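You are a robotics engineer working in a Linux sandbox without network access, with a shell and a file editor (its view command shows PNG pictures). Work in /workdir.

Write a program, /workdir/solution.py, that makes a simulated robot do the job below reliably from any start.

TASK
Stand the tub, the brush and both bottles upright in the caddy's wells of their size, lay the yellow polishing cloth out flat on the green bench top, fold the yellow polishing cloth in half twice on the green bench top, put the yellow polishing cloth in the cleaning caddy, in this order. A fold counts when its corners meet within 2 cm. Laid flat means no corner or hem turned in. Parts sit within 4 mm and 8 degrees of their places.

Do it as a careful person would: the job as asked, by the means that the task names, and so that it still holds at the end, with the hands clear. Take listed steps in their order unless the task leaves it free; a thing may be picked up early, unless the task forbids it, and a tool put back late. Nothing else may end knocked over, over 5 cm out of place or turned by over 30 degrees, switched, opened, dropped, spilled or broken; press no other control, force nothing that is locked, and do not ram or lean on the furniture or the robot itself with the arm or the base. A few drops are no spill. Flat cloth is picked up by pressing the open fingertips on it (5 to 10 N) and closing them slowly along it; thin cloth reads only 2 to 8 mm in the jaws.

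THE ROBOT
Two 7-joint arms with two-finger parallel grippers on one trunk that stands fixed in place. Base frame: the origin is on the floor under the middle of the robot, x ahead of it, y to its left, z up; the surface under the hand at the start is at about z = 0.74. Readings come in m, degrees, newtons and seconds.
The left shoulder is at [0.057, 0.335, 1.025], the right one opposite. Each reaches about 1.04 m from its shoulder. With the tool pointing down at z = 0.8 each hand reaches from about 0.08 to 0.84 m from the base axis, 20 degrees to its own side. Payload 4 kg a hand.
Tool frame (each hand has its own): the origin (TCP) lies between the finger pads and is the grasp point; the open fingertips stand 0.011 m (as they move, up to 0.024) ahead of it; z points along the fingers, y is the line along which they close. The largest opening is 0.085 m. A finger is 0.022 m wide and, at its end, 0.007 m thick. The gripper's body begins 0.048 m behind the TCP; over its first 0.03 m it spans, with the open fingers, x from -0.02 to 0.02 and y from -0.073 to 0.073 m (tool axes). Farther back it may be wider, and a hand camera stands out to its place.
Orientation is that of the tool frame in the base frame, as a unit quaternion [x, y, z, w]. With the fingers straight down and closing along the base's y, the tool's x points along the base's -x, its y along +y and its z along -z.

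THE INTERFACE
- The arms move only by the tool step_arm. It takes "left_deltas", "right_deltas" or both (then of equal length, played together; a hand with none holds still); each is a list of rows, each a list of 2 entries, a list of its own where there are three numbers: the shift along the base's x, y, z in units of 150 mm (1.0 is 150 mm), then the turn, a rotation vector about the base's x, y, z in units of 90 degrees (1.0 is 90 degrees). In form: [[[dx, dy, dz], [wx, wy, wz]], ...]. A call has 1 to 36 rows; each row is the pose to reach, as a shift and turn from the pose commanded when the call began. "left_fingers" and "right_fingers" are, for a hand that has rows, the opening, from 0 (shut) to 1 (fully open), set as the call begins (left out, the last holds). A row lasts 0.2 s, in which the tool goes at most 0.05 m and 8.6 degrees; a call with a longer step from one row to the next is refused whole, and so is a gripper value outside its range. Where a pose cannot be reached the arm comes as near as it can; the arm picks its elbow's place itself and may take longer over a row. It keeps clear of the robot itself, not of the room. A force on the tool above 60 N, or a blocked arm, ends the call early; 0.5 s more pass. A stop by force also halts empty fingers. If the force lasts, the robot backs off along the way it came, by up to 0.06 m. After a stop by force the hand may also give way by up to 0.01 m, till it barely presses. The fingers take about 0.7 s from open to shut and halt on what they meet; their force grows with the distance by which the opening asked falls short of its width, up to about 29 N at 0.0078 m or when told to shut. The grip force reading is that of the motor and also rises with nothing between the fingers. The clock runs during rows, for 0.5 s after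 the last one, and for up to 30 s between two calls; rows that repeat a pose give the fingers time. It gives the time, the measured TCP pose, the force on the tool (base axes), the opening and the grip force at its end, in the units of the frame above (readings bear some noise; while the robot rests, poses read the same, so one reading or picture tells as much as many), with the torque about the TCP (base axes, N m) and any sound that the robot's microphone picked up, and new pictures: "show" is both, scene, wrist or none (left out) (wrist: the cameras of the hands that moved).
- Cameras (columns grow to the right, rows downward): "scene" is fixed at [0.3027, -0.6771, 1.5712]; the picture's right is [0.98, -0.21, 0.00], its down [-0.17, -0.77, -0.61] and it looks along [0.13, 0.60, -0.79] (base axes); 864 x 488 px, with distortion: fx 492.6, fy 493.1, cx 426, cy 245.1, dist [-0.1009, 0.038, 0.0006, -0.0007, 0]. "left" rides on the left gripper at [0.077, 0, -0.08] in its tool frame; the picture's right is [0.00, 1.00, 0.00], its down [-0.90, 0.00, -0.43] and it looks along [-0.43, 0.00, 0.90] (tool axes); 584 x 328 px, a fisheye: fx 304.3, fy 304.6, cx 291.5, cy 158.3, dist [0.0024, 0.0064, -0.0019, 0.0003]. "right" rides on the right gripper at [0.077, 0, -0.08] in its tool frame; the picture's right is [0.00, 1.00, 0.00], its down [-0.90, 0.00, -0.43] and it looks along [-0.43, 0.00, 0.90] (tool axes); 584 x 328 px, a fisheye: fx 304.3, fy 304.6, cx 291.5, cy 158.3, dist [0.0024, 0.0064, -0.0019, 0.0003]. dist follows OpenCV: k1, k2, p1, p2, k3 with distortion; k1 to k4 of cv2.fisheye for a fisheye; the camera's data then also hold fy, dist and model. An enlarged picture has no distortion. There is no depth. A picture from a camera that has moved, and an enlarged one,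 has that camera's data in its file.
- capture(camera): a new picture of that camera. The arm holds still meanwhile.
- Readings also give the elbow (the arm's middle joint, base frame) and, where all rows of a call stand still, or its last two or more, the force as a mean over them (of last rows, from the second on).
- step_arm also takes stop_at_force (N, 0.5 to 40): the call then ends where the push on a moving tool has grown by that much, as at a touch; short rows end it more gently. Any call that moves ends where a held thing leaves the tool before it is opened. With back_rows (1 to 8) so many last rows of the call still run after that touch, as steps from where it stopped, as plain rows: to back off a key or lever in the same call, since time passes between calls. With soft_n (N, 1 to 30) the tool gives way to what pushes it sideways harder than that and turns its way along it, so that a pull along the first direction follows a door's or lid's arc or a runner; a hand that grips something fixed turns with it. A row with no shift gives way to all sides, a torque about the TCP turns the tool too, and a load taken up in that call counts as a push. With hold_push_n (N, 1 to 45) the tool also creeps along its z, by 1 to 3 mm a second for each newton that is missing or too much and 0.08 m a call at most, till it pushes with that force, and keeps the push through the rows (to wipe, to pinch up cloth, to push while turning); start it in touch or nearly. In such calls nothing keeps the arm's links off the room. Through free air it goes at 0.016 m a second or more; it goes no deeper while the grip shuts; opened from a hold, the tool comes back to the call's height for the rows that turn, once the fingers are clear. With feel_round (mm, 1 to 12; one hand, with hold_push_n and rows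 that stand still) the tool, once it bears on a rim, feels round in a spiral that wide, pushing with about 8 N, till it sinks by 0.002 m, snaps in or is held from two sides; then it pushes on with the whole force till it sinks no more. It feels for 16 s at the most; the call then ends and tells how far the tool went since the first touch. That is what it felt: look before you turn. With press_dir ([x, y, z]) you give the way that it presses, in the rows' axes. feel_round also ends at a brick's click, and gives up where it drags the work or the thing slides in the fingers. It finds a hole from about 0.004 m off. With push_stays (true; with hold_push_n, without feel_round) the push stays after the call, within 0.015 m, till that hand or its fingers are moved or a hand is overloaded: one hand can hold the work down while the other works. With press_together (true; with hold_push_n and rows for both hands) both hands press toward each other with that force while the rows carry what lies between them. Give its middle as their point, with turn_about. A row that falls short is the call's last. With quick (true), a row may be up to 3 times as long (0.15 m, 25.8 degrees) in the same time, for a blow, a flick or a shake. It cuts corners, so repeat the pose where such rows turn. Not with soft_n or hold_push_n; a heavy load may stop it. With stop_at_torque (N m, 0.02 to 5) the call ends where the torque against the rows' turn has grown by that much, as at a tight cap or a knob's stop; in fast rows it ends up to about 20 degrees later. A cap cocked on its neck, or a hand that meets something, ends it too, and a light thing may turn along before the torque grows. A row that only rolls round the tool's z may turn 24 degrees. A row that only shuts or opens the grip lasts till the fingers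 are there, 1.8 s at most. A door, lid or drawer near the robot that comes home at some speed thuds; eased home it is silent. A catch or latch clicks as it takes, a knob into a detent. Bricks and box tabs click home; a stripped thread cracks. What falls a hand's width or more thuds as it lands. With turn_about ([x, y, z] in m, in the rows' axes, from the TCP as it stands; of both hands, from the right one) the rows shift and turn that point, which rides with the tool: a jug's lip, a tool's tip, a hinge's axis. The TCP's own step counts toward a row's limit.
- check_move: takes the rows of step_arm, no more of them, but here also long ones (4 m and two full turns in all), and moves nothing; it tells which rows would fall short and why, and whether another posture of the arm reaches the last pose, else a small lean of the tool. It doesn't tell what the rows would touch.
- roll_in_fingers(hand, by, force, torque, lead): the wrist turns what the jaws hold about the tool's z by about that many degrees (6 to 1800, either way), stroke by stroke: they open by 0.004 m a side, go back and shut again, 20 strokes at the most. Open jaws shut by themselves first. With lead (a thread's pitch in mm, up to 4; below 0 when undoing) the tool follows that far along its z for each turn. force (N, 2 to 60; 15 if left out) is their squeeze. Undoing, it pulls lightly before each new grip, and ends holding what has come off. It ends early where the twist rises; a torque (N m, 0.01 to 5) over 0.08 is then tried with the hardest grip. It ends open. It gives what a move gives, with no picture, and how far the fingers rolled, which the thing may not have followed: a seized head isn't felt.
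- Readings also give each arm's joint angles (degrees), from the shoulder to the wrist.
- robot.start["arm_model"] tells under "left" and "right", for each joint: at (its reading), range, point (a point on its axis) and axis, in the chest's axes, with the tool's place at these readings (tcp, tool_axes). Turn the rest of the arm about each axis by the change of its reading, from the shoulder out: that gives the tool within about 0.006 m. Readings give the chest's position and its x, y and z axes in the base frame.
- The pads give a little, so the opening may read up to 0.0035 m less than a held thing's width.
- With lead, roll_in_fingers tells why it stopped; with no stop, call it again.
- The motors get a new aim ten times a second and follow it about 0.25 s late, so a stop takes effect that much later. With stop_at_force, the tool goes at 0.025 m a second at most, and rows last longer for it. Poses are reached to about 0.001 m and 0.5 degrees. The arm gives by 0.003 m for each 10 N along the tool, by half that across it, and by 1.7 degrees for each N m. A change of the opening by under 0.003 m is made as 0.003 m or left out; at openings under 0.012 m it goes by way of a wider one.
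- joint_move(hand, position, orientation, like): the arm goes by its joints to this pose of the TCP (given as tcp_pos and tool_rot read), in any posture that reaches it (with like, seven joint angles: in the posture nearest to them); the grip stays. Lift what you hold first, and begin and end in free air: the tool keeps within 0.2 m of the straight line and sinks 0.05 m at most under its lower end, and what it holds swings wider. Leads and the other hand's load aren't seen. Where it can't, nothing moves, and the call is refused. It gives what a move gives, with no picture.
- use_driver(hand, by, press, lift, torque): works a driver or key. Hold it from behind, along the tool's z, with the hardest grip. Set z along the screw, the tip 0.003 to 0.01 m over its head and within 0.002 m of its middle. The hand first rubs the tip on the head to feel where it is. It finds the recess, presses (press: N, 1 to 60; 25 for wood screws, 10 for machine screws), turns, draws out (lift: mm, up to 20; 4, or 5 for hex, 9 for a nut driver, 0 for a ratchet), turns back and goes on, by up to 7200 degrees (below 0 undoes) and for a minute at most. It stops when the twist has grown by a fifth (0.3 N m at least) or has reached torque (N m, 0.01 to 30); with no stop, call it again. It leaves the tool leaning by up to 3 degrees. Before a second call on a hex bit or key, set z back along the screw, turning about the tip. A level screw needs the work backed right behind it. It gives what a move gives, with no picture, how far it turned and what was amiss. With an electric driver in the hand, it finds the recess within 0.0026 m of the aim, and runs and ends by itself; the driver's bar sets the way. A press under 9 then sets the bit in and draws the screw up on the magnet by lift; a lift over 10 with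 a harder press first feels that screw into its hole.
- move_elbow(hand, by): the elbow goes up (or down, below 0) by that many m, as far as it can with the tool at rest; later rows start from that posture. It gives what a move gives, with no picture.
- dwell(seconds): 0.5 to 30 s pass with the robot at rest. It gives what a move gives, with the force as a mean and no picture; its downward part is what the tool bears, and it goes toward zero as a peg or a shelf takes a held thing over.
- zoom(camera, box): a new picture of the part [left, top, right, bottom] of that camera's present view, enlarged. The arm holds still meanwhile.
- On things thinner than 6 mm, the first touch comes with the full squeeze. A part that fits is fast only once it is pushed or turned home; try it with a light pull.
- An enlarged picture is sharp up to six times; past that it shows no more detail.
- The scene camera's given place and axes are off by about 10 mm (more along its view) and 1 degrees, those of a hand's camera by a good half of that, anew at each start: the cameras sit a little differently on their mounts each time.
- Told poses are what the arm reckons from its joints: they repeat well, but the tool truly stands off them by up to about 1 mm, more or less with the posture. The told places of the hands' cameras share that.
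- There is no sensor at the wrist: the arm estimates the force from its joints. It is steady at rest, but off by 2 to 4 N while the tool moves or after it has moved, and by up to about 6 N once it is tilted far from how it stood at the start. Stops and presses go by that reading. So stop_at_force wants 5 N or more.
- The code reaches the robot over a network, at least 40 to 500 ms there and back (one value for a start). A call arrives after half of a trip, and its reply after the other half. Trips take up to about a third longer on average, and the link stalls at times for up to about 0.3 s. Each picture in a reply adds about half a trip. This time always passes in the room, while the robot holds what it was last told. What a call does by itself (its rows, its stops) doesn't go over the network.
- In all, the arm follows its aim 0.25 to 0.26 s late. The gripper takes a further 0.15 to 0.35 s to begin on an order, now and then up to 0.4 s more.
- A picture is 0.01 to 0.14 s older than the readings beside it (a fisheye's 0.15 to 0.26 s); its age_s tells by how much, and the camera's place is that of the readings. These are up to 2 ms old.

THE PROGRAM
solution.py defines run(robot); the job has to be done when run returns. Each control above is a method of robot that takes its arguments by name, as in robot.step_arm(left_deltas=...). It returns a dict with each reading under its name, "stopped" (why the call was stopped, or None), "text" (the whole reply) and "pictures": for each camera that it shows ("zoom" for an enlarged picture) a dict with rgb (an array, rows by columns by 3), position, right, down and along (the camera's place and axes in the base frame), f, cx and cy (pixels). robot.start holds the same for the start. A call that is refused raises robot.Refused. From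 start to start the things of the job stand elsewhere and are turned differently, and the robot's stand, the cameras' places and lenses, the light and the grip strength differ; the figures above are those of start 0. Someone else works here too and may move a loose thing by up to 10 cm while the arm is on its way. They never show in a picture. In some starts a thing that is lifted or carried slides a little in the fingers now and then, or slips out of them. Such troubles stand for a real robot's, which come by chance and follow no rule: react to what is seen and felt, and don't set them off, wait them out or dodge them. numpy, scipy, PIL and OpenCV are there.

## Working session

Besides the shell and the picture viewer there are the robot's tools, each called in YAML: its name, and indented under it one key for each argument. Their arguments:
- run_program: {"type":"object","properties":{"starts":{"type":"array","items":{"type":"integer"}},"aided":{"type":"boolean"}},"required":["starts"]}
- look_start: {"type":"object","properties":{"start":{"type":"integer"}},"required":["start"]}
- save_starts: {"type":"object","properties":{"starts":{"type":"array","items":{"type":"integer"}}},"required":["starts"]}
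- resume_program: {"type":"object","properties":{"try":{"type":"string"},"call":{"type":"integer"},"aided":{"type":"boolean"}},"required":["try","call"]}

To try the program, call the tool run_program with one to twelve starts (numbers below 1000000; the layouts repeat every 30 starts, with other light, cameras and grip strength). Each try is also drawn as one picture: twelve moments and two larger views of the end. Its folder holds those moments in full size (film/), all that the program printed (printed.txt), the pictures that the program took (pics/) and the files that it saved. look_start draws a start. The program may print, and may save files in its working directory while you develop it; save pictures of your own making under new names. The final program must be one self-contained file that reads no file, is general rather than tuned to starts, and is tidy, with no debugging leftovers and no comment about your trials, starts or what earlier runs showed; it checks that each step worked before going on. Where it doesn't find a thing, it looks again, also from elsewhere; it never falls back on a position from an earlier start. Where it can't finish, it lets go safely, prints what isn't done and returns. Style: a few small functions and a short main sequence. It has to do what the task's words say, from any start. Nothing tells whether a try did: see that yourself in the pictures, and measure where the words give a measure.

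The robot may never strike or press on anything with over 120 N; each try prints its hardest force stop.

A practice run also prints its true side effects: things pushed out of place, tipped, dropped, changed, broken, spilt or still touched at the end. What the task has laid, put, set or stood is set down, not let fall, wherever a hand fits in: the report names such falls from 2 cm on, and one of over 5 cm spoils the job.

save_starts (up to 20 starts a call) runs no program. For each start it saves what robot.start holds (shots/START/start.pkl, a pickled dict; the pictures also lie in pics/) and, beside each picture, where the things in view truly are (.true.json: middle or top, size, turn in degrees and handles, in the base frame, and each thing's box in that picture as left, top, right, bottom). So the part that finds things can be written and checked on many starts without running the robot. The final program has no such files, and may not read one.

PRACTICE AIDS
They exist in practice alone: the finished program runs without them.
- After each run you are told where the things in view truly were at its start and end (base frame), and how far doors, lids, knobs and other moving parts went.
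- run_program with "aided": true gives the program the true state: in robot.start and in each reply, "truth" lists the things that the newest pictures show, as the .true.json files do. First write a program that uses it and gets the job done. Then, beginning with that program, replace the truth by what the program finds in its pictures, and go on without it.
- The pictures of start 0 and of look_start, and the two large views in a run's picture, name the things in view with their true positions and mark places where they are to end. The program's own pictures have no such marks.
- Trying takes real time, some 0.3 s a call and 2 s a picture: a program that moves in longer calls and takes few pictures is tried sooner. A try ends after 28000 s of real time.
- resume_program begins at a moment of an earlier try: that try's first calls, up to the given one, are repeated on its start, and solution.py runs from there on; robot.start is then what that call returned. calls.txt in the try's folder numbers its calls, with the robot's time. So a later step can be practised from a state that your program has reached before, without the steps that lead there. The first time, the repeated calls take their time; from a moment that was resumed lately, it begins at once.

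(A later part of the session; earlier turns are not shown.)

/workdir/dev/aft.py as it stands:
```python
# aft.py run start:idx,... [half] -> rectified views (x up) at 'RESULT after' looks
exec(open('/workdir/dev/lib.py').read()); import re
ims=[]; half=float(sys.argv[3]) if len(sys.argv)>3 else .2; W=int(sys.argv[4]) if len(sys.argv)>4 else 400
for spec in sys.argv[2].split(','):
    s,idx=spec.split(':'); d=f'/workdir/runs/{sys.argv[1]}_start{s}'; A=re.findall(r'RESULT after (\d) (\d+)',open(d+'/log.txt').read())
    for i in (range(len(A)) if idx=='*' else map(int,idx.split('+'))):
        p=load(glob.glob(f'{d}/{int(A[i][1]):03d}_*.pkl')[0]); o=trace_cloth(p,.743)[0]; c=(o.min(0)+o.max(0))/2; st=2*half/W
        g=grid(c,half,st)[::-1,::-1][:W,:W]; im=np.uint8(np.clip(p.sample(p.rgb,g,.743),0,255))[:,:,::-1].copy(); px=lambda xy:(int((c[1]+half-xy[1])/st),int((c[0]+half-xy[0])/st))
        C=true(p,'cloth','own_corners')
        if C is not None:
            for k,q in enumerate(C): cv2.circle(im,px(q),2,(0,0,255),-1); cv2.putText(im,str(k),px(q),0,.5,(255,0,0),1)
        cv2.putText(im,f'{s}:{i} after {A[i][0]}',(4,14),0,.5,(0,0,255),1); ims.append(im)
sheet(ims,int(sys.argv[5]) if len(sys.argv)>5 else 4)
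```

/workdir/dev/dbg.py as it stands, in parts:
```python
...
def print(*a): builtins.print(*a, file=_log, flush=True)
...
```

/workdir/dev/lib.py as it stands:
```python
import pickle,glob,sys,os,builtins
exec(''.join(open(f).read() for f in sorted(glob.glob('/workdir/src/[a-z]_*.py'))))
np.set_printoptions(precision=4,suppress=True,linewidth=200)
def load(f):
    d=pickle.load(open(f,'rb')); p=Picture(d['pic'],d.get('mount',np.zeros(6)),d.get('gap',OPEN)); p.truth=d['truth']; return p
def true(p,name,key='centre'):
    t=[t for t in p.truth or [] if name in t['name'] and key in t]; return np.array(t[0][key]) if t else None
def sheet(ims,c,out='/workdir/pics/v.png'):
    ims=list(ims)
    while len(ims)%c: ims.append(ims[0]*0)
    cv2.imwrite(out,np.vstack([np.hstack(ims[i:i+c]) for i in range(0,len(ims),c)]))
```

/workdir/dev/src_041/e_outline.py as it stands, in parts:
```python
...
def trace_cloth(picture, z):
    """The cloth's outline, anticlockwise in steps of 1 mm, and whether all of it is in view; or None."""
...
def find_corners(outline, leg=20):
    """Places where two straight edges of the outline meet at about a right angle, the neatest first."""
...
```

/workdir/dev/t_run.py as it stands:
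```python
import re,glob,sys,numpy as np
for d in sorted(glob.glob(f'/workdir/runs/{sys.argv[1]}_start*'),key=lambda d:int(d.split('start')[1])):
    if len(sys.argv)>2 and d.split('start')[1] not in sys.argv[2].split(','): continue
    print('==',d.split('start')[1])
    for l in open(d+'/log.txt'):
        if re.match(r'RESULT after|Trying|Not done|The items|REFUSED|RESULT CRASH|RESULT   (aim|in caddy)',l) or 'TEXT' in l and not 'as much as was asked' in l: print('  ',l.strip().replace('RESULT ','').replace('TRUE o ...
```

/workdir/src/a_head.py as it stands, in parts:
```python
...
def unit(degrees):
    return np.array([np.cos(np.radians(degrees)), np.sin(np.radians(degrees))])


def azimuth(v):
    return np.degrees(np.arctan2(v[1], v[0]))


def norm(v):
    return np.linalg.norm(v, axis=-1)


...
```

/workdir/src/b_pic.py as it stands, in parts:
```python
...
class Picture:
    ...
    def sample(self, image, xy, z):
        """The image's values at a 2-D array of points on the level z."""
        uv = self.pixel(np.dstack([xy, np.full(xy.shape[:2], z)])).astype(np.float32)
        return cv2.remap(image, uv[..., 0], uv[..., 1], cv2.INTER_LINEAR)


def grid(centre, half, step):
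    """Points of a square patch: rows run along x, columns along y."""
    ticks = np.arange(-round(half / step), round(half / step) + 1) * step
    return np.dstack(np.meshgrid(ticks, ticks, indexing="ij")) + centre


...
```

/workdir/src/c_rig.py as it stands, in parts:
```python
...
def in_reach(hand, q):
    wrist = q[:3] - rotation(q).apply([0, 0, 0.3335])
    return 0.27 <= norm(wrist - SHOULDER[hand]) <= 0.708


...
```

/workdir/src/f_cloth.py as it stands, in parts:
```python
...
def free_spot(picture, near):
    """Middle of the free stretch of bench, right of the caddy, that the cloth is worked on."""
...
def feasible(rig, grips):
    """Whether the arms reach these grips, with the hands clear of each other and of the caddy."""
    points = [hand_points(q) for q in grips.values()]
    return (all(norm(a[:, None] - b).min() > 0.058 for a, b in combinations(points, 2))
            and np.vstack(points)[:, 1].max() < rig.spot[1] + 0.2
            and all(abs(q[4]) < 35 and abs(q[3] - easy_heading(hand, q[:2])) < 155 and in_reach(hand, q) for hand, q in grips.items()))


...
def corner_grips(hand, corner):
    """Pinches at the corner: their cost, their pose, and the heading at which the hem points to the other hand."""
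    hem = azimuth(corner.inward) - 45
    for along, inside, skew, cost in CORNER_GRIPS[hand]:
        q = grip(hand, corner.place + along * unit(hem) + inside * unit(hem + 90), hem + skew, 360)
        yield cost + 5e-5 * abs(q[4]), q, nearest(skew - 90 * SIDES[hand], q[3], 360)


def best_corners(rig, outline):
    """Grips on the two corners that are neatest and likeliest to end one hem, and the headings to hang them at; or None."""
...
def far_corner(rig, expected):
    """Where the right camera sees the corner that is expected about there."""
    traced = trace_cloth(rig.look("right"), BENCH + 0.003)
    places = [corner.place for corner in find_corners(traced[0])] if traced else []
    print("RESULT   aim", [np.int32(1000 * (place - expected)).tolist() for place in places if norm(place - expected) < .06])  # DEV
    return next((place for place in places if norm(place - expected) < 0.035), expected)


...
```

View /workdir/pics/v.png

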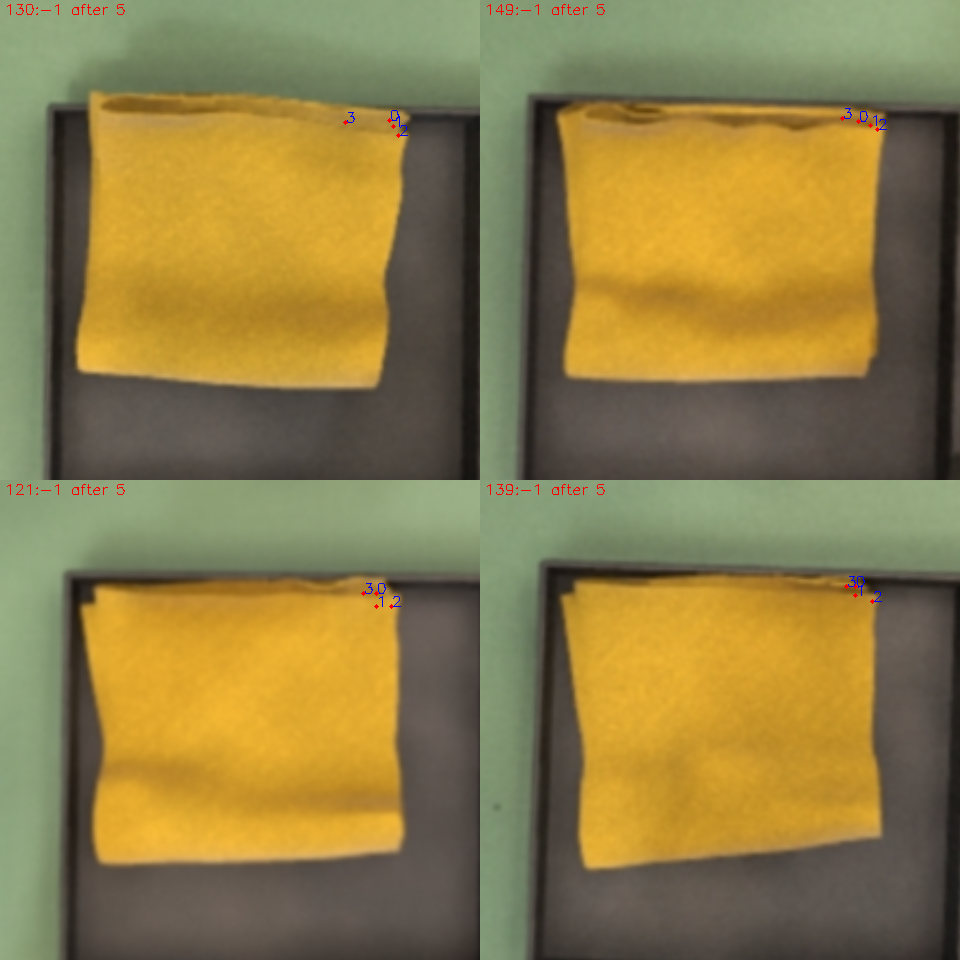

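```bash
cd /workdir; python3 dev/aft.py 042 120:0+1+2+3,134:0+1+2+3,145:0+1+2,121:1 0.24 340 4; python3 dev/t_run.py 042 120,134,145 | cut -c1-170 | head -50
```

```text
== 120
   after 0 30 [173 222 214  45] [25 26 22 19] T 0.25 top 0.803 edges [125, 94, 188, 138] diag [157, 213] z [0, 0, 0, 0]
   after 1 31 [282 264 195 280] [23 17 12 23] T 0.64 top 0.771 edges [301, 203, 162, 250] diag [314, 316] z [0, 0, 12, 24]
   TEXT ['stopped in row 6 (right hand): the arm was blocked; the commanded pose is now the measured one']
   after 1 32 [198 295 261 248] [16 17  6  3] T 0.63 top 0.769 edges [217, 184, 165, 271] diag [318, 261] z [2, 9, 2, 0]
   TEXT ['stopped in row 36 (right hand): the arm was blocked; the commanded pose is now the measured one']
   Trying again: stopped in row 36 (right hand): the arm was blocked; the commanded pose is now the measured one
   after 1 33 [ 60 275 115 324] [25 14 25 29] T 0.26 top 0.801 edges [181, 257, 67, 116] diag [293, 103] z [0, 20, 25, 0]
   after 0 35 [325  70 124 309] [ 26  13   9 131] T 0.24 top 0.79 edges [56, 137, 201, 24] diag [80, 183] z [16, 7, 0, 2]
   TEXT ['stopped in row 5 (left hand): the held thing left the tool; the commanded pose is now the measured one']
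   Trying again: stopped in row 5 (left hand): the held thing left the tool; the commanded pose is now the measured one
   after 1 36 [112 210 271 399] [  7  22 113  34] T 0.3 top 0.799 edges [190, 102, 241, 171] diag [343, 103] z [4, 2, 0, 0]
   after 1 37 [198 244 272 284] [12 15 10 18] T 0.64 top 0.774 edges [171, 216, 213, 294] diag [332, 300] z [0, 20, 0, 0]
   after 1 38 [251 317 238 278] [11 14  2  8] T 0.74 top 0.762 edges [215, 304, 155, 275] diag [344, 340] z [1, 20, 0, 0]
   Trying again: a pinch took no cloth
   after 0 40 [251 317 238 271] [11 15  8  8] T 0.74 top 0.762 edges [215, 304, 154, 275] diag [344, 340] z [1, 20, 0, 0]
   after 1 41 [254 299 237 275] [ 7  6  9 10] T 0.72 top 0.771 edges [218, 310, 249, 280] diag [387, 363] z [2, 10, 0, 12]
   after 1 42 [275 253 302 282] [13  7 42 17] T 0.77 top 0.773 edges [265, 230, 265, 200] diag [319, 361] z [0, 10, 0, 16]
   after 2 43 [278 306 308 224] [ 9  4 20 14] T 0.77 top 0.767 edges [298, 303, 250, 178] diag [335, 377] z [6, 13, 0, 13]
   after 2 44 [307 287 307 300] [ 5  4 25 10] T 0.9 top 0.768 edges [301, 284, 269, 291] diag [391, 418] z [5, 12, 12, 7]
   after 2 45 [311 302 308 295] [7 3 7 6] T 0.94 top 0.76 edges [306, 299, 291, 295] diag [424, 418] z [3, 14, 19, 7]
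   Not done: laying out, folding and stowing the cloth (the cloth's steps kept failing).
== 134
   TEXT ['stopped in row 4 (left hand): the held thing left the tool; the commanded pose is now the measured one']
   Trying again: stopped in row 4 (left hand): the held thing left the tool; the commanded pose is now the measured one
   TEXT ['stopped in row 5 (left hand): the held thing left the tool; the commanded pose is now the measured one']
   Trying again: stopped in row 5 (left hand): the held thing left the tool; the commanded pose is now the measured one
   after 0 42 [172 225 218  44] [26 28 23 20] T 0.25 top 0.803 edges [125, 94, 188, 138] diag [157, 213] z [0, 0, 0, 0]
   after 1 43 [306 267 309 318] [32  7  5 10] T 0.9 top 0.767 edges [311, 305, 210, 256] diag [319, 425] z [5, 0, 11, 0]
   Trying again: a pinch took no cloth
   after 1 44 [305 291 297 302] [48  9  4 10] T 0.88 top 0.768 edges [300, 296, 216, 254] diag [302, 429] z [1, 0, 10, 0]
   after 2 45 [315 311 304 297] [5 9 4 3] T 0.97 top 0.755 edges [295, 305, 306, 312] diag [430, 431] z [0, 0, 3, 0]
   after 3 48 [150 313 158 316] [6 3 6 6] T 0.51 top 0.758 edges [8, 316, 4, 316] diag [318, 314] z [3, 0, 0, 0]
     aim [[-9, -6]]
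   after 4 51 [155 157 159 157] [2 4 2 4] T 0.27 top 0.765 edges [7, 11, 4, 11] diag [9, 12] z [2, 12, 11, 0]
   after 5 55 [161 146 163 147] [8 4 5 4] T 0.24 top 0.776 edges [13, 12, 17, 16] diag [7, 9] z [19, 28, 16, 20]
     in caddy [-41 -74] [108 100]
   The items stand in their wells and the folded cloth lies in the caddy.
== 145
   after 0 30 [162 227 226  50] [21 35 23 19] T 0.25 top 0.803 edges [125, 94, 188, 138] diag [157, 213] z [0, 0, 0, 0]
   after 1 31 [302 227 287 306] [ 7  4  6 13] T 0.79 top 0.764 edges [297, 287, 171, 268] diag [312, 395] z [0, 0, 1, 0]
   after 2 32 [315 306 303 307] [4 6 5 3] T 0.97 top 0.752 edges [305, 303, 305, 312] diag [434, 431] z [0, 0, 3, 0]
   after 3 35 [155 309 154 317] [ 2  2 10  6] T 0.51 top 0.757 edges [6, 316, 7, 316] diag [319, 313] z [0, 0, 0, 0]
     aim [[-4, 0], [24, 52]]
   after 4 38 [162 160 155 158] [5 4 5 1] T 0.27 top 0.759 edges [6, 15, 9, 16] diag [16, 18] z [1, 16, 14, 0]
   after 5 42 [165 138 165 142] [3 3 4 3] T 0.24 top 0.773 edges [5, 7, 12, 14] diag [12, 11] z [25, 31, 21, 21]
     in caddy [-34 -71] [108 103]
   The items stand in their wells and the folded cloth lies in the caddy.
```

View /workdir/pics/v.png

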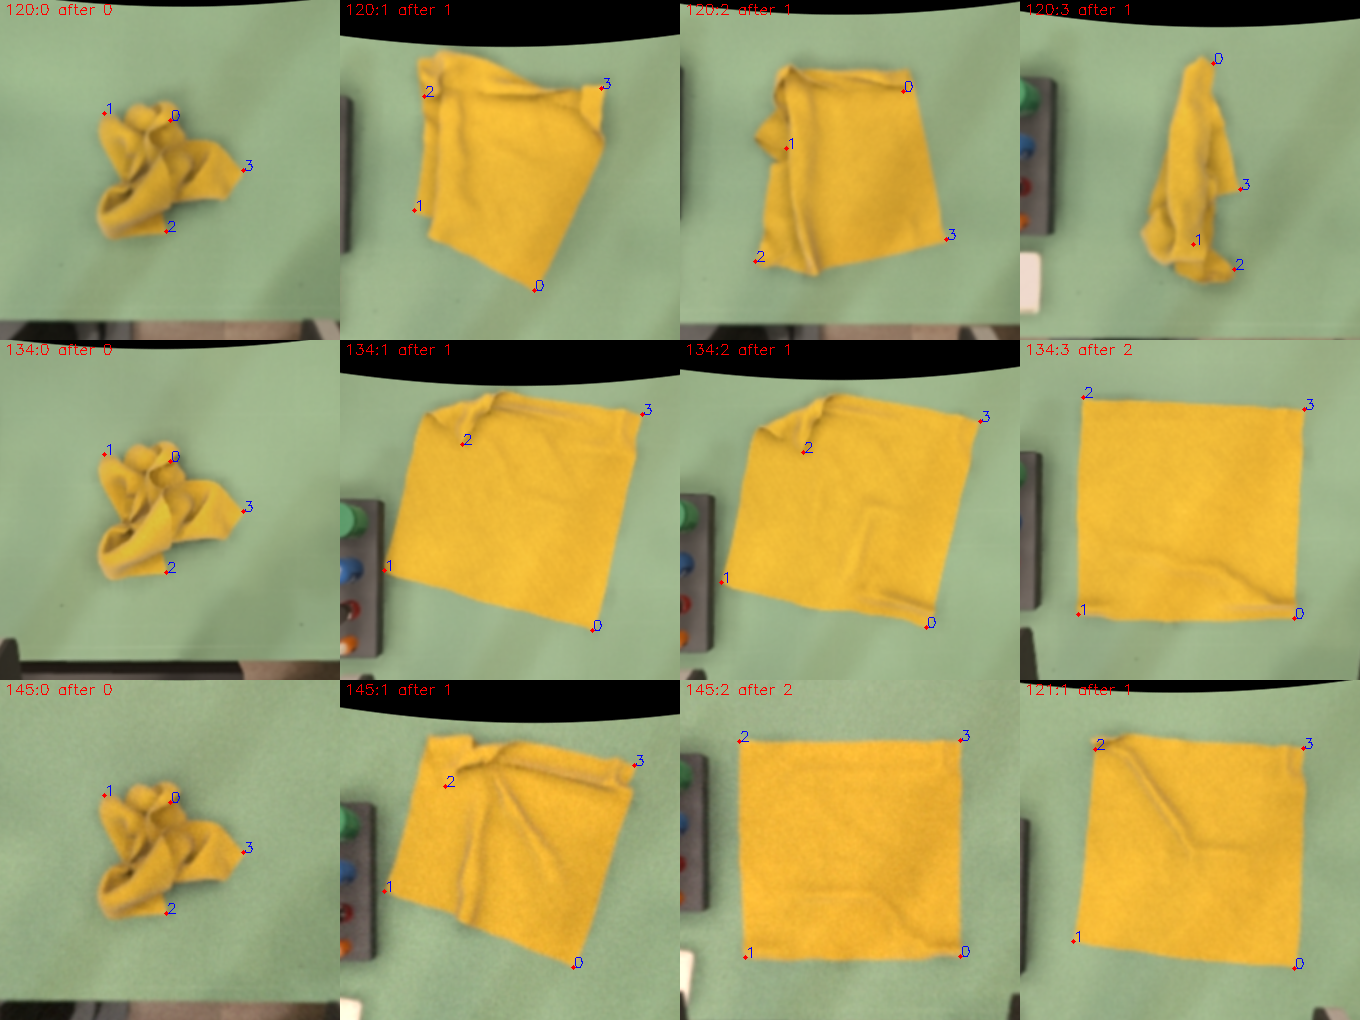

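```bash
cd /workdir && cat > /tmp/t.py <<'EOF'
exec(open('/workdir/dev/lib.py').read()); import re
class R: spot=np.array([.49,-.2]); drawn=1
ims=[]
for s in (120,134,145,121):
    d=f'/workdir/runs/042_start{s}'; A=re.findall(r'RESULT after (\d) (\d+)',open(d+'/log.txt').read())
    p=load(glob.glob(f'{d}/{int(A[0][1]):03d}_*.pkl')[0]); o=trace_cloth(p,.743)[0]; C=true(p,'cloth','own_corners')
    R.spot=free_spot(p,R.spot); g,h=best_corners(R,o); print(s,R.spot,C[2],C[3],g,h)
    cs=find_corners(o)
    for c in cs: print('   corner',c.place,round(azimuth(c.inward)),round(c.flaw,4))
    c2=min(cs,key=lambda c:norm(c.place-C[2][:2]))
    for cost,q,hd in corner_grips('left',c2): print('      ',round(cost,4),q,in_reach('left',q),feasible(R,{'left':q,'right':g['right']}))
    c=C[2][:2]+[.03,0.0]; half=.08; W=480; st=2*half/W
    gr=grid(c,half,st)[::-1,::-1][:W,:W]; im=np.uint8(np.clip(p.sample(p.rgb,gr,.743),0,255))[:,:,::-1].copy(); px=lambda xy:(int((c[1]+half-xy[1])/st),int((c[0]+half-xy[0])/st))
    cv2.circle(im,px(C[2]),3,(0,0,255),-1)
    for q in g.values():
        for sd in (1,-1):
            pts=[q[:2]+sd*a*unit(q[3]+90)+b*unit(q[3]) for a,b in ((.02,-.011),(.027,-.011),(.027,.011),(.02,.011))]
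            cv2.polylines(im,[np.int32([px(x) for x in pts])],1,(255,0,0),1)
    ims.append(im)
sheet(ims,2)
EOF
python3 /tmp/t.py; python3 dev/t_sp.py 032 033 035 036 037 038 039 040 041 2>/dev/null | grep -E "start(4|14|24)\b|^(0[0-9]+ )?(4|14|24) " | cut -c1-200 | head -30; head -20 dev/t_sp.py
```

```text
120 [ 0.49  -0.255] [ 0.405 -0.354  0.741] [ 0.491 -0.463  0.741] {'left': array([  0.4169,  -0.341 ,   0.74  , -83.9938,  11.5   ,   0.    ]), 'right': array([  0.4973,  -0.4326,   0.74  , -41.1763,   0.    ,   0.    ])} {'left': np.float64(-180.0), 'right': np.float64(7.105427357601002e-15)}
   corner [ 0.4049 -0.3513] 51 0.0011
   corner [ 0.4892 -0.4601] 94 0.0012
   corner [ 0.5703 -0.2685] -158 0.0018
   corner [ 0.4523 -0.4365] 27 0.0021
   corner [ 0.5812 -0.3679] 120 0.0022
   corner [ 0.5843 -0.3088] -160 0.0029
   corner [ 0.3946 -0.2839] -13 0.0034
   corner [ 0.4125 -0.2598] -57 0.0036
   corner [ 0.5337 -0.424 ] 154 0.0041
   corner [ 0.4644 -0.2667] -132 0.0043
   corner [ 0.4456 -0.393 ] 8 0.0073
       0.0 [ 0.4125 -0.3374  0.74    6.0062  0.      0.    ] False False
       0.0002 [   0.4125   -0.3374    0.74   -173.9938    0.        0.    ] False False
       0.001 [   0.4169   -0.341     0.74   -263.9938  -11.5      -0.    ] True False
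       0.0012 [  0.4169  -0.341    0.74   -83.9938  11.5      0.    ] True True
134 [ 0.49 -0.27] [ 0.305 -0.354  0.741] [ 0.391 -0.463  0.741] {'left': array([  0.3177,  -0.3412,   0.74  , -80.5044,   3.5   ,   0.    ]), 'right': array([  0.3986,  -0.4328,   0.74  , -41.1581,   0.    ,   0.    ])} {'left': np.float64(-180.0), 'right': np.float64(-7.105427357601002e-15)}
   corner [ 0.3064 -0.3522] 54 0.001
   corner [ 0.3905 -0.4603] 94 0.0012
   corner [ 0.4712 -0.2686] -160 0.0016
   corner [ 0.4812 -0.3684] 116 0.002
   corner [ 0.3531 -0.4359] 25 0.0021
   corner [ 0.4863 -0.3099] -164 0.0027
   corner [ 0.2951 -0.2823] -12 0.0031
   corner [ 0.3143 -0.2583] -60 0.0039
   corner [ 0.435  -0.4241] 153 0.0043
   corner [ 0.3669 -0.268 ] -134 0.0043
   corner [ 0.3465 -0.3885] 8 0.0071
       0.0009 [ 0.3131 -0.3379  0.74    9.4956 17.5     0.    ] True True
       0.0011 [   0.3131   -0.3379    0.74   -170.5044  -17.5      -0.    ] True True
       0.0006 [   0.3177   -0.3412    0.74   -260.5044   -3.5       0.    ] True False
       0.0008 [  0.3177  -0.3412   0.74   -80.5044   3.5      0.    ] True True
145 [ 0.49  -0.265] [ 0.355 -0.354  0.741] [ 0.441 -0.463  0.741] {'left': array([  0.3692,  -0.3411,   0.74  , -82.2349,   7.    ,   0.    ]), 'right': array([  0.4486,  -0.4336,   0.74  , -41.6747,   0.    ,   0.    ])} {'left': np.float64(-180.0), 'right': np.float64(0.0)}
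   corner [ 0.3575 -0.3518] 53 0.001
   corner [ 0.4403 -0.461 ] 93 0.0013
   corner [ 0.5232 -0.2691] -158 0.0016
   corner [ 0.5331 -0.3696] 120 0.0019
   corner [ 0.4027 -0.4366] 25 0.0023
   corner [ 0.5377 -0.31  ] -161 0.0026
   corner [ 0.3476 -0.2748] -21 0.0026
   corner [ 0.375 -0.254] -79 0.0044
   corner [ 0.4843 -0.4272] 150 0.0044
   corner [ 0.4158 -0.2652] -130 0.0045
   corner [ 0.396  -0.3881] 7 0.0072
       0.0 [ 0.3647 -0.3377  0.74    7.7651  0.      0.    ] False False
       0.0002 [   0.3647   -0.3377    0.74   -172.2349    0.        0.    ] False False
       0.0008 [   0.3692   -0.3411    0.74   -262.2349   -7.       -0.    ] True False
       0.0009 [  0.3692  -0.3411   0.74   -82.2349   7.       0.    ] True True
121 [ 0.49 -0.24] [ 0.305 -0.304  0.741] [ 0.391 -0.413  0.741] {'left': array([ 0.315 , -0.2888,  0.74  ,  6.8369,  0.    ,  0.    ]), 'right': array([  0.4003,  -0.3844,   0.74  , -41.8636,   0.    ,   0.    ])} {'left': np.float64(-90.0), 'right': np.float64(-1.4210854715202004e-14)}
   corner [ 0.3919 -0.4117] 93 0.0011
   corner [ 0.3076 -0.3028] 52 0.0011
   corner [ 0.4722 -0.2172] -152 0.0016
   corner [ 0.484  -0.3187] 121 0.0019
   corner [ 0.2973 -0.2261] -22 0.002
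   corner [ 0.355  -0.3882] 28 0.0023
   corner [ 0.4875 -0.2592] -159 0.0026
   corner [ 0.3298 -0.2049] -87 0.0042
   corner [ 0.4366 -0.3759] 152 0.0043
   corner [ 0.3678 -0.2184] -132 0.0045
   corner [ 0.3472 -0.3377] 7 0.0072
       0.0 [ 0.315  -0.2888  0.74    6.8369  0.      0.    ] True True
       0.0002 [   0.315    -0.2888    0.74   -173.1631    0.        0.    ] True True
       0.0004 [   0.3195   -0.2923    0.74   -263.1631    0.        0.    ] True False
       0.0006 [  0.3195  -0.2923   0.74   -83.1631   0.       0.    ] True True
import re,glob,sys,numpy as np
for r in sys.argv[1:]:
  for d in sorted(glob.glob(f'/workdir/runs/{r}_start*'),key=lambda d:int(d.split('start')[1])):
    out=[]
    for l in open(d+'/log.txt'):
        if l.startswith('RESULT   grips'):
            m=re.search(r'\] \[\s*(\S+)\s+(\S+)\s*\]$',l.strip()); tag='P' if not m else ('near' if float(m[1])>0 else 'FAR')
        m=re.match(r'RESULT (spread|fold1) .*open (\S+) top \S+ edges (\[.*?\]) diag (\[.*?\]) z (\[.*?\])',l)
        if m:
            e=eval(m[3]); g=eval(m[4])
            out.append(f'{tag} {m[2]} {e[0]},{e[1]},{e[2]},{e[3]}/{g[0]},{g[1]}' if m[1]=='spread' else f'F {e[0]},{e[2]}')
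            if m[1]=='fold1': break
    print(d.split('/')[-1].replace('_start','/').ljust(7),' | '.join(out))
```

View /workdir/pics/v.png

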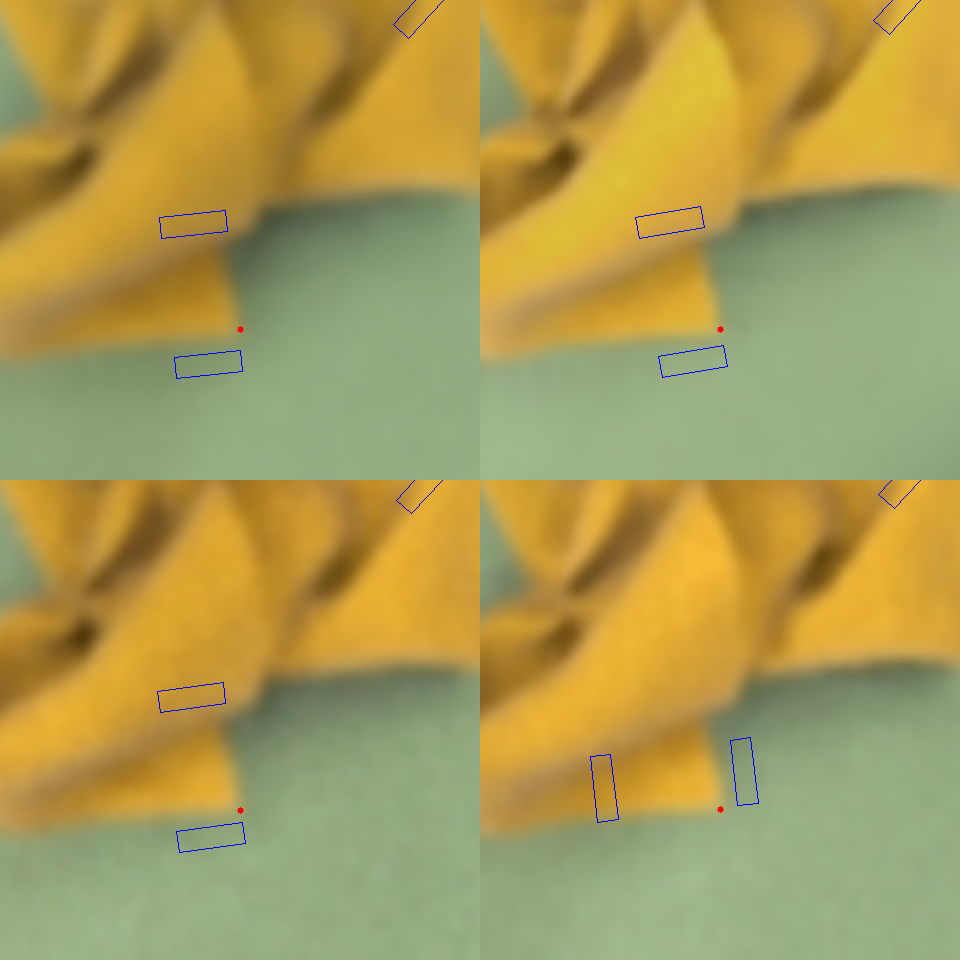

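```bash
cd /workdir && python3 dev/t_tr.py 042 136,121,139,145,123 -v -4 | sed -e 's/\[[-0-9.]*,[-0-9.]*,[-0-9.]*\]//g' | cut -c1-150 | awk '/==/{n=0} {n++; if(n<=12) print}'; grep -n -B12 -A3 "a pinch took no cloth" runs/042_start134/log.txt | cut -c1-260 | tail -12; for s in 4 8 11 23; do grep -A40 "f2 done" runs/041_start$s/log.txt | grep TEXT | cut -c1-200; done
```

```text
== 121
   search      a [   2   -2 -320 -315] v [-2  2  2 -2] z [1 1 1 1] max 322
         pinch [-298 -297] [132  12] [3 3]   g39.6/0 g39.6/0
         pinch [-297 -297] [132  12] [0 0]   g40.1/1 g40.1/2
         pinch [-295 -295] [131  14] [1 2]   g7.2/24 g3.6/10
         pinch [-298 -297] [133  12] [ 7 11]   g6.7/22 g2.9/7
         carry [-95 -93] [136  14] [54 53]   g6.7/23 g2.9/6
   far_corner  a [ -18  -20 -134  -94] v [-11  -5  72  15] z [ 1  1  6 64] max 143
         carry [-61 -57] [124   2] [20 21]   g6.7/22 g2.9/6
         fold_again [-61 -57] [124   2] [20 21]   g60.7/0 g60.0/0
         fold_again [-62 -57] [125   3] [64 65]   g60.7/0 g60.0/0
         stroke [-70 -69] [130   2] [47 45]   g0.0/32 g0.0/33
== 123
   search      a [   2   -2 -316 -315] v [-3  3  4 -4] z [1 1 7 4] max 318
         pinch [-301 -300] [132  12] [2 3]   g40.3/0 g39.9/0
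         pinch [-300 -300] [133  12] [0 0]   g41.2/1 g40.3/0
         pinch [-297 -299] [131  13] [1 2]   g11.5/31 g8.0/31
         pinch [-301 -301] [133  11] [ 7 10]   g11.5/31 g3.2/31
         carry [-97 -95] [134  13] [53 53]   g11.5/31 g3.2/31
   far_corner  a [-17 -21 -97 -96] v [-13  -7   6   8] z [ 1  1 64 71] max 107
         carry [-61 -59] [120   0] [19 19]   g11.5/30 g3.2/31
         fold_again [-60 -59] [120   0] [20 19]   g60.1/0 g60.1/0
         fold_again [-60 -59] [121   0] [65 65]   g60.1/0 g60.1/0
         stroke [-71 -70] [120   0] [45 44]   g0.0/25 g0.0/25
== 136
   search      a [   2   -2 -322 -315] v [-2  2  1 -1] z [1 1 1 1] max 324
         pinch [-301 -300] [131  12] [3 2]   g39.6/0 g40.5/0
         pinch [-300 -300] [131  12] [0 0]   g40.0/1 g40.7/0
         pinch [-299 -300] [130  13] [2 2]   g4.8/44 g7.9/33
         pinch [-302 -300] [130  12] [ 9 12]   g4.4/43 g7.7/32
         carry [-97 -95] [133  13] [53 53]   g4.4/44 g3.5/43
   far_corner  a [-19 -20 -97 -96] v [-4  1  4  2] z [ 1  1 55 58] max 95
         carry [-61 -60] [129   9] [21 19]   g4.4/44 g3.5/44
         fold_again [-61 -60] [130   9] [20 20]   g60.5/0 g60.5/0
         fold_again [-62 -60] [130  10] [65 64]   g60.5/0 g60.5/0
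         stroke [-72 -71] [129   8] [44 45]   g0.0/35 g0.0/31
== 139
   search      a [   1   -1 -320 -314] v [-3  3  1 -1] z [1 1 1 1] max 321
         pinch [-300 -299] [133  13] [2 2]   g40.0/0 g40.0/0
         pinch [-299 -298] [133  13] [0 0]   g40.3/1 g40.3/0
         pinch [-297 -297] [132  15] [1 2]   g5.9/22 g9.6/21
         pinch [-300 -299] [134  13] [ 8 10]   g5.2/22 g4.8/12
         carry [-95 -94] [135  15] [53 54]   g5.2/21 g4.4/22
   far_corner  a [-21 -20 -95 -95] v [-3  1  4  3] z [ 1  1 54 59] max 94
         carry [-63 -61] [132  12] [19 19]   g5.2/22 g4.4/22
         fold_again [-63 -62] [132  12] [20 19]   g60.3/0 g59.9/0
         fold_again [-63 -61] [133  12] [64 64]   g60.3/0 g59.9/0
         stroke [-73 -73] [134  11] [46 44]   g0.0/18 g0.0/16
== 145
   search      a [   2   -2 -318 -315] v [-3  3  3 -3] z [1 1 1 1] max 319
         pinch [-298 -298] [128   8] [4 2]   g40.7/0 g40.0/0
         pinch [-298 -298] [128   8] [0 0]   g41.1/2 g40.7/1
         pinch [-297 -296] [128   9] [1 2]   g7.0/12 g8.5/26
         pinch [-299 -298] [128   8] [ 5 10]   g4.8/12 g4.1/27
         carry [-97 -93] [132  10] [54 54]   g4.1/27 g4.1/26
   far_corner  a [-14 -17 -94 -94] v [-7 -2  6 -2] z [ 1  1 52 59] max 98
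         carry [-62 -55] [126   4] [19 19]   g4.1/26 g4.1/27
         fold_again [-62 -55] [127   4] [19 20]   g59.6/0 g60.3/0
         fold_again [-61 -55] [126   3] [64 64]   g59.6/0 g60.3/0
         stroke [-67 -66] [137   3] [47 45]   g0.0/22 g0.0/18
196-#157 625s t=342.3 ['search', 'survey'] s | r [ 0.4404 -0.2751  1.2206] F[-0.7,-1.8,-2.2] g85.2/0 q[-10,-1,-20,78,2,86,-10]
197-#158 pic 43 right ['search', 'survey'] [[0.368, -0.367, 0.746], [0.452, -0.073, 0.741], [0.63, -0.184, 0.752], [0.672, -0.437, 0.741]] 0.767 0.9
198-RESULT after 1 43 [306 267 309 318] [32  7  5 10] TRUE open 0.9 top 0.767 edges [311, 305, 210, 256] diag [319, 425] z [5, 0, 11, 0]
199-#159 636s t=349.9 ['pinch', 'shake_out'] s | l [ 0.4107 -0.2514  0.7667] F[0.7,2.2,0.8] g40.8/0 q[49,69,-30,46,29,70,-14] | r [ 0.3985 -0.3648  0.7655] F[-0.2,-5.1,2.2] g40.0/0 q[-11,35,-6,126,8,20,-110]
200-#160 640s t=351.4 ['pinch', 'shake_out'] s | l [ 0.4113 -0.2515  0.7639] F[0.1,6.0,9.4] g40.8/1 q[49,69,-30,46,29,69,-14] | r [ 0.3987 -0.3643  0.7642] F[-1.0,-6.0,5.1] g40.0/1 q[-11,35,-6,126,8,19,-110]
201-#161 660s t=357.1 ['pinch', 'shake_out'] s | l [ 0.4123 -0.2527  0.7656] F[0.4,0.2,6.3] g0.0/29 q[49,69,-30,45,29,70,-14] | r [ 0.3991 -0.3638  0.7658] F[-0.1,-2.6,6.1] g2.9/5 q[-11,35,-6,126,8,19,-110]
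202-#162 665s t=357.9 ['pinch', 'shake_out'] s | l [ 0.4108 -0.2506  0.7714] F[1.9,2.3,0.0] g0.0/28 q[49,69,-30,45,29,71,-14] | r [ 0.3982 -0.3637  0.7752] F[-0.9,-4.1,-0.5] g2.9/4 q[-11,33,-6,126,8,21,-110]
203-RESULT   pinched [0.0, 0.0029]
204:Trying again: a pinch took no cloth
205-#163 668s t=359.4 ['let_go', 'stow_cloth'] s | l [ 0.4103 -0.2504  0.7712] F[2.8,2.2,-0.6] g40.0/0 q[49,69,-30,45,29,71,-14] | r [ 0.3981 -0.364   0.775 ] F[-1.0,-4.6,-0.3] g40.0/0 q[-10,33,-6,126,8,21,-110]
206-#164 671s t=361.8 ['rise', 'survey'] s | l [ 0.4095 -0.2502  0.953 ] F[1.5,-0.4,-0.5] g40.0/0 q[51,58,-30,35,25,88,-11] | r [ 0.3983 -0.3638  0.954 ] F[0.0,-2.7,-0.4] g40.0/0 q[-12,11,-8,113,2,56,-104]
207-#165 677s t=367.2 ['swing', 'park'] j | l [0.4499 0.5002 1.0438] F[1.7,0.0,-0.2] g40.0/0 q[-35,18,-16,87,5,76,19]
```

```bash
cd /workdir && tail -12 dev/e23.py | cut -c1-330; for d in runs/036_start*; do echo -n "$d "; grep -h "RESULT variant" $d/log.txt | tr '\n' ' '; grep -h "RESULT fold2" $d/log.txt | sed 's/.*TRUE//' ; done; grep -A14 "far_corner" runs/042_start136/log.txt | sed -e 's/q\[[^]]*\]//g' | cut -c1-200 | head -9;  grep -A14 "far_corner" runs/042_start139/log.txt | sed -e 's/q\[[^]]*\]//g' | cut -c1-200 | head -9
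```

```text
        rig.shift(HANDS, [*(0.04 * toward), .004 if kind == "spine" else -.001], step=0.01)
    outline = see(rig, "stow", .36, .012); m(rig, "f2 tdone", False)
    in_compartment(rig, outline)
def run(robot):
    rig, st, outline = to_strip(robot); k = [4, 5, 6, 7, 8, 9, 11, 12, 13, 15, 17, 23].index(st)
    f = ((.04, .02, .004, .008), (.04, .02, 1e-6, .007), (.046, .02, .004, .007), (.04, .02, .0055, .0065))[k % 4]
    t = (("spine", .085, .035), ("flip", .05, .021), ("plain", .066, .029), ("spine", .06, .026), ("plain", .05, .021), ("flip", .058, .025),
         ("spine", .085, .035), ("flip", .05, .021), ("plain", .058, .025), ("spine", .06, .026), ("flip", .044, .018), ("spine", .075, .033))[k]
    print("RESULT variant", f, t)
    e, a = flip(rig, outline, *f)
    outline = see(rig, "fold2", .36, .008); m(rig, "f2 done", False)
    stow2(rig, outline, a, *t)
runs/036_start11 RESULT variant (0.046, 0.02, 0.004, 0.007) ('spine', 0.085, 0.035)  open 0.27 top 0.76 edges [5, 25, 6, 25] diag [27, 25] z [1, 14, 13, 0]
runs/036_start12 RESULT variant (0.04, 0.02, 0.0055, 0.0065) ('flip', 0.05, 0.021)  open 0.27 top 0.757 edges [5, 12, 5, 16] diag [16, 14] z [2, 14, 16, 0]
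runs/036_start13 RESULT variant (0.04, 0.02, 0.004, 0.008) ('plain', 0.058, 0.025)  open 0.27 top 0.757 edges [6, 15, 6, 16] diag [19, 14] z [1, 13, 14, 0]
runs/036_start15 RESULT variant (0.04, 0.02, 1e-06, 0.007) ('spine', 0.06, 0.026)  open 0.26 top 0.762 edges [6, 16, 4, 16] diag [17, 16] z [1, 14, 14, 0]
runs/036_start17 RESULT variant (0.046, 0.02, 0.004, 0.007) ('flip', 0.044, 0.018)  open 0.27 top 0.761 edges [5, 21, 10, 20] diag [23, 20] z [2, 14, 14, 1]
runs/036_start23 RESULT variant (0.04, 0.02, 0.0055, 0.0065) ('spine', 0.075, 0.033)  open 0.27 top 0.758 edges [4, 10, 5, 15] diag [16, 11] z [2, 10, 14, 0]
runs/036_start4 RESULT variant (0.04, 0.02, 0.004, 0.008) ('spine', 0.085, 0.035)  open 0.28 top 0.758 edges [7, 17, 5, 17] diag [20, 15] z [1, 14, 15, 0]
runs/036_start5 RESULT variant (0.04, 0.02, 1e-06, 0.007) ('flip', 0.05, 0.021)  open 0.27 top 0.76 edges [8, 18, 7, 16] diag [22, 14] z [0, 13, 13, 0]
runs/036_start6 RESULT variant (0.046, 0.02, 0.004, 0.007) ('plain', 0.066, 0.029)  open 0.26 top 0.767 edges [7, 27, 17, 28] diag [30, 23] z [1, 15, 26, 0]
runs/036_start7 RESULT variant (0.04, 0.02, 0.0055, 0.0065) ('spine', 0.06, 0.026)  open 0.27 top 0.757 edges [8, 11, 4, 13] diag [14, 12] z [1, 12, 13, 0]
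runs/036_start8 RESULT variant (0.04, 0.02, 0.004, 0.008) ('plain', 0.05, 0.021)  open 0.27 top 0.757 edges [6, 13, 8, 13] diag [14, 15] z [1, 14, 13, 0]
runs/036_start9 RESULT variant (0.04, 0.02, 1e-06, 0.007) ('flip', 0.058, 0.025)  open 0.27 top 0.76 edges [7, 15, 7, 17] diag [18, 16] z [2, 16, 16, 0]
#159 pic 36 right ['far_corner', 'fold_again'] [[0.586, -0.251, 0.741], [0.516, -0.219, 0.798], [0.516, -0.217, 0.795], [0.587, -0.246, 0.741]] 0.813 0.27
RESULT   aim [[-7, 5], [18, 55]]
#160 838s t=387.1 ['carry', 'fold_again'] s | l [ 0.5922 -0.1111  0.7851] F[0.0,-0.1,0.3] g4.4/44  | r [ 0.5518 -0.2239  0.7837] F[1.2,1.0,1.1] g3.5/44 
#161 844s t=389.3 ['fold_again', 'stow_cloth'] s | l [ 0.5924 -0.1103  0.7844] F[0.2,0.0,0.1] g60.5/0  | r [ 0.5522 -0.2242  0.784 ] F[1.1,0.4,0.5] g60.5/0 
#162 848s t=391.3 ['fold_again', 'stow_cloth'] s | l [ 0.5919 -0.1103  0.8296] F[1.1,-0.7,-1.3] g60.5/0  | r [ 0.5524 -0.2234  0.8289] F[1.3,0.8,0.7] g60.5/0 
#163 850s t=392.7 ['stroke', 'fold_again'] s | l [ 0.5815 -0.1073  0.8086] F[0.8,0.9,0.0] g0.0/35  | r [ 0.541  -0.2214  0.8099] F[0.1,0.0,0.1] g0.0/31 
#164 863s t=397.5 ['stroke', 'fold_again'] s | l [ 0.6463 -0.1157  0.8163] F[-1.2,0.4,-2.5] g0.0/35  | r [ 0.6015 -0.2411  0.8137] F[-0.3,1.1,1.0] g0.0/32 
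#165 866s t=399.9 ['rise', 'survey'] s | l [ 0.6453 -0.1155  0.9483] F[-0.5,2.2,-1.1] g0.0/34  | r [ 0.6016 -0.2408  0.9536] F[0.7,-0.1,1.2] g0.0/31 
#166 871s t=406.6 ['swing', 'park'] j | l [0.4497 0.4997 1.0429] F[0.2,0.3,-1.3] g0.0/35 
#159 pic 36 right ['far_corner', 'fold_again'] [[0.587, -0.295, 0.741], [0.519, -0.264, 0.799], [0.52, -0.263, 0.794], [0.589, -0.291, 0.741]] 0.813 0.26
RESULT   aim [[-8, 6], [17, 56]]
#160 825s t=355.9 ['carry', 'fold_again'] s | l [ 0.5932 -0.1525  0.7836] F[-3.6,-2.2,-0.7] g5.2/22  | r [ 0.5538 -0.266   0.7832] F[-2.2,2.9,-1.9] g4.4/22 
#161 831s t=357.9 ['fold_again', 'stow_cloth'] s | l [ 0.5928 -0.1529  0.7841] F[-2.5,-1.2,-0.1] g60.3/0  | r [ 0.5531 -0.2664  0.7839] F[-0.6,0.6,-0.7] g59.9/0 
#162 834s t=359.7 ['fold_again', 'stow_cloth'] s | l [ 0.5928 -0.152   0.8289] F[-0.1,2.4,-1.7] g60.3/0  | r [ 0.554  -0.2663  0.8289] F[-1.9,-0.1,-2.7] g59.9/0 
#163 836s t=361.4 ['stroke', 'fold_again'] s | l [ 0.5837 -0.1476  0.8107] F[-2.6,-0.6,-0.8] g0.0/18  | r [ 0.5426 -0.2629  0.8087] F[-0.3,0.9,-0.7] g0.0/16 
#164 851s t=366.3 ['stroke', 'fold_again'] s | l [ 0.6389 -0.1674  0.8128] F[-3.0,1.7,-2.3] g0.0/18  | r [ 0.6042 -0.2836  0.8145] F[0.3,-0.1,-1.6] g0.0/16 
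#165 854s t=367.9 ['rise', 'survey'] s | l [ 0.6374 -0.1653  0.9529] F[-1.9,-1.2,-2.8] g0.0/17  | r [ 0.6039 -0.2832  0.9545] F[0.3,-1.5,-1.4] g0.0/16 
#166 863s t=375.4 ['swing', 'park'] j | l [0.45   0.5005 1.0442] F[-2.2,-0.1,-1.5] g0.0/18 
```

```bash
cd /workdir && cat > /tmp/t.py <<'EOF'
exec(open('/workdir/dev/lib.py').read())
ims=[]
for s in (136,139,145,122,121,130):
    p=load(glob.glob(f'/workdir/runs/042_start{s}/*far_corner.pkl')[0]); im=p.raw['rgb'][130:290,170:410,::-1]
    im=cv2.resize(im,None,fx=2,fy=2,interpolation=cv2.INTER_CUBIC); cv2.putText(im,str(s),(4,14),0,.5,(0,0,255),1); ims.append(im)
sheet(ims,3)
EOF
python3 /tmp/t.py
```

```text
(no output)
```

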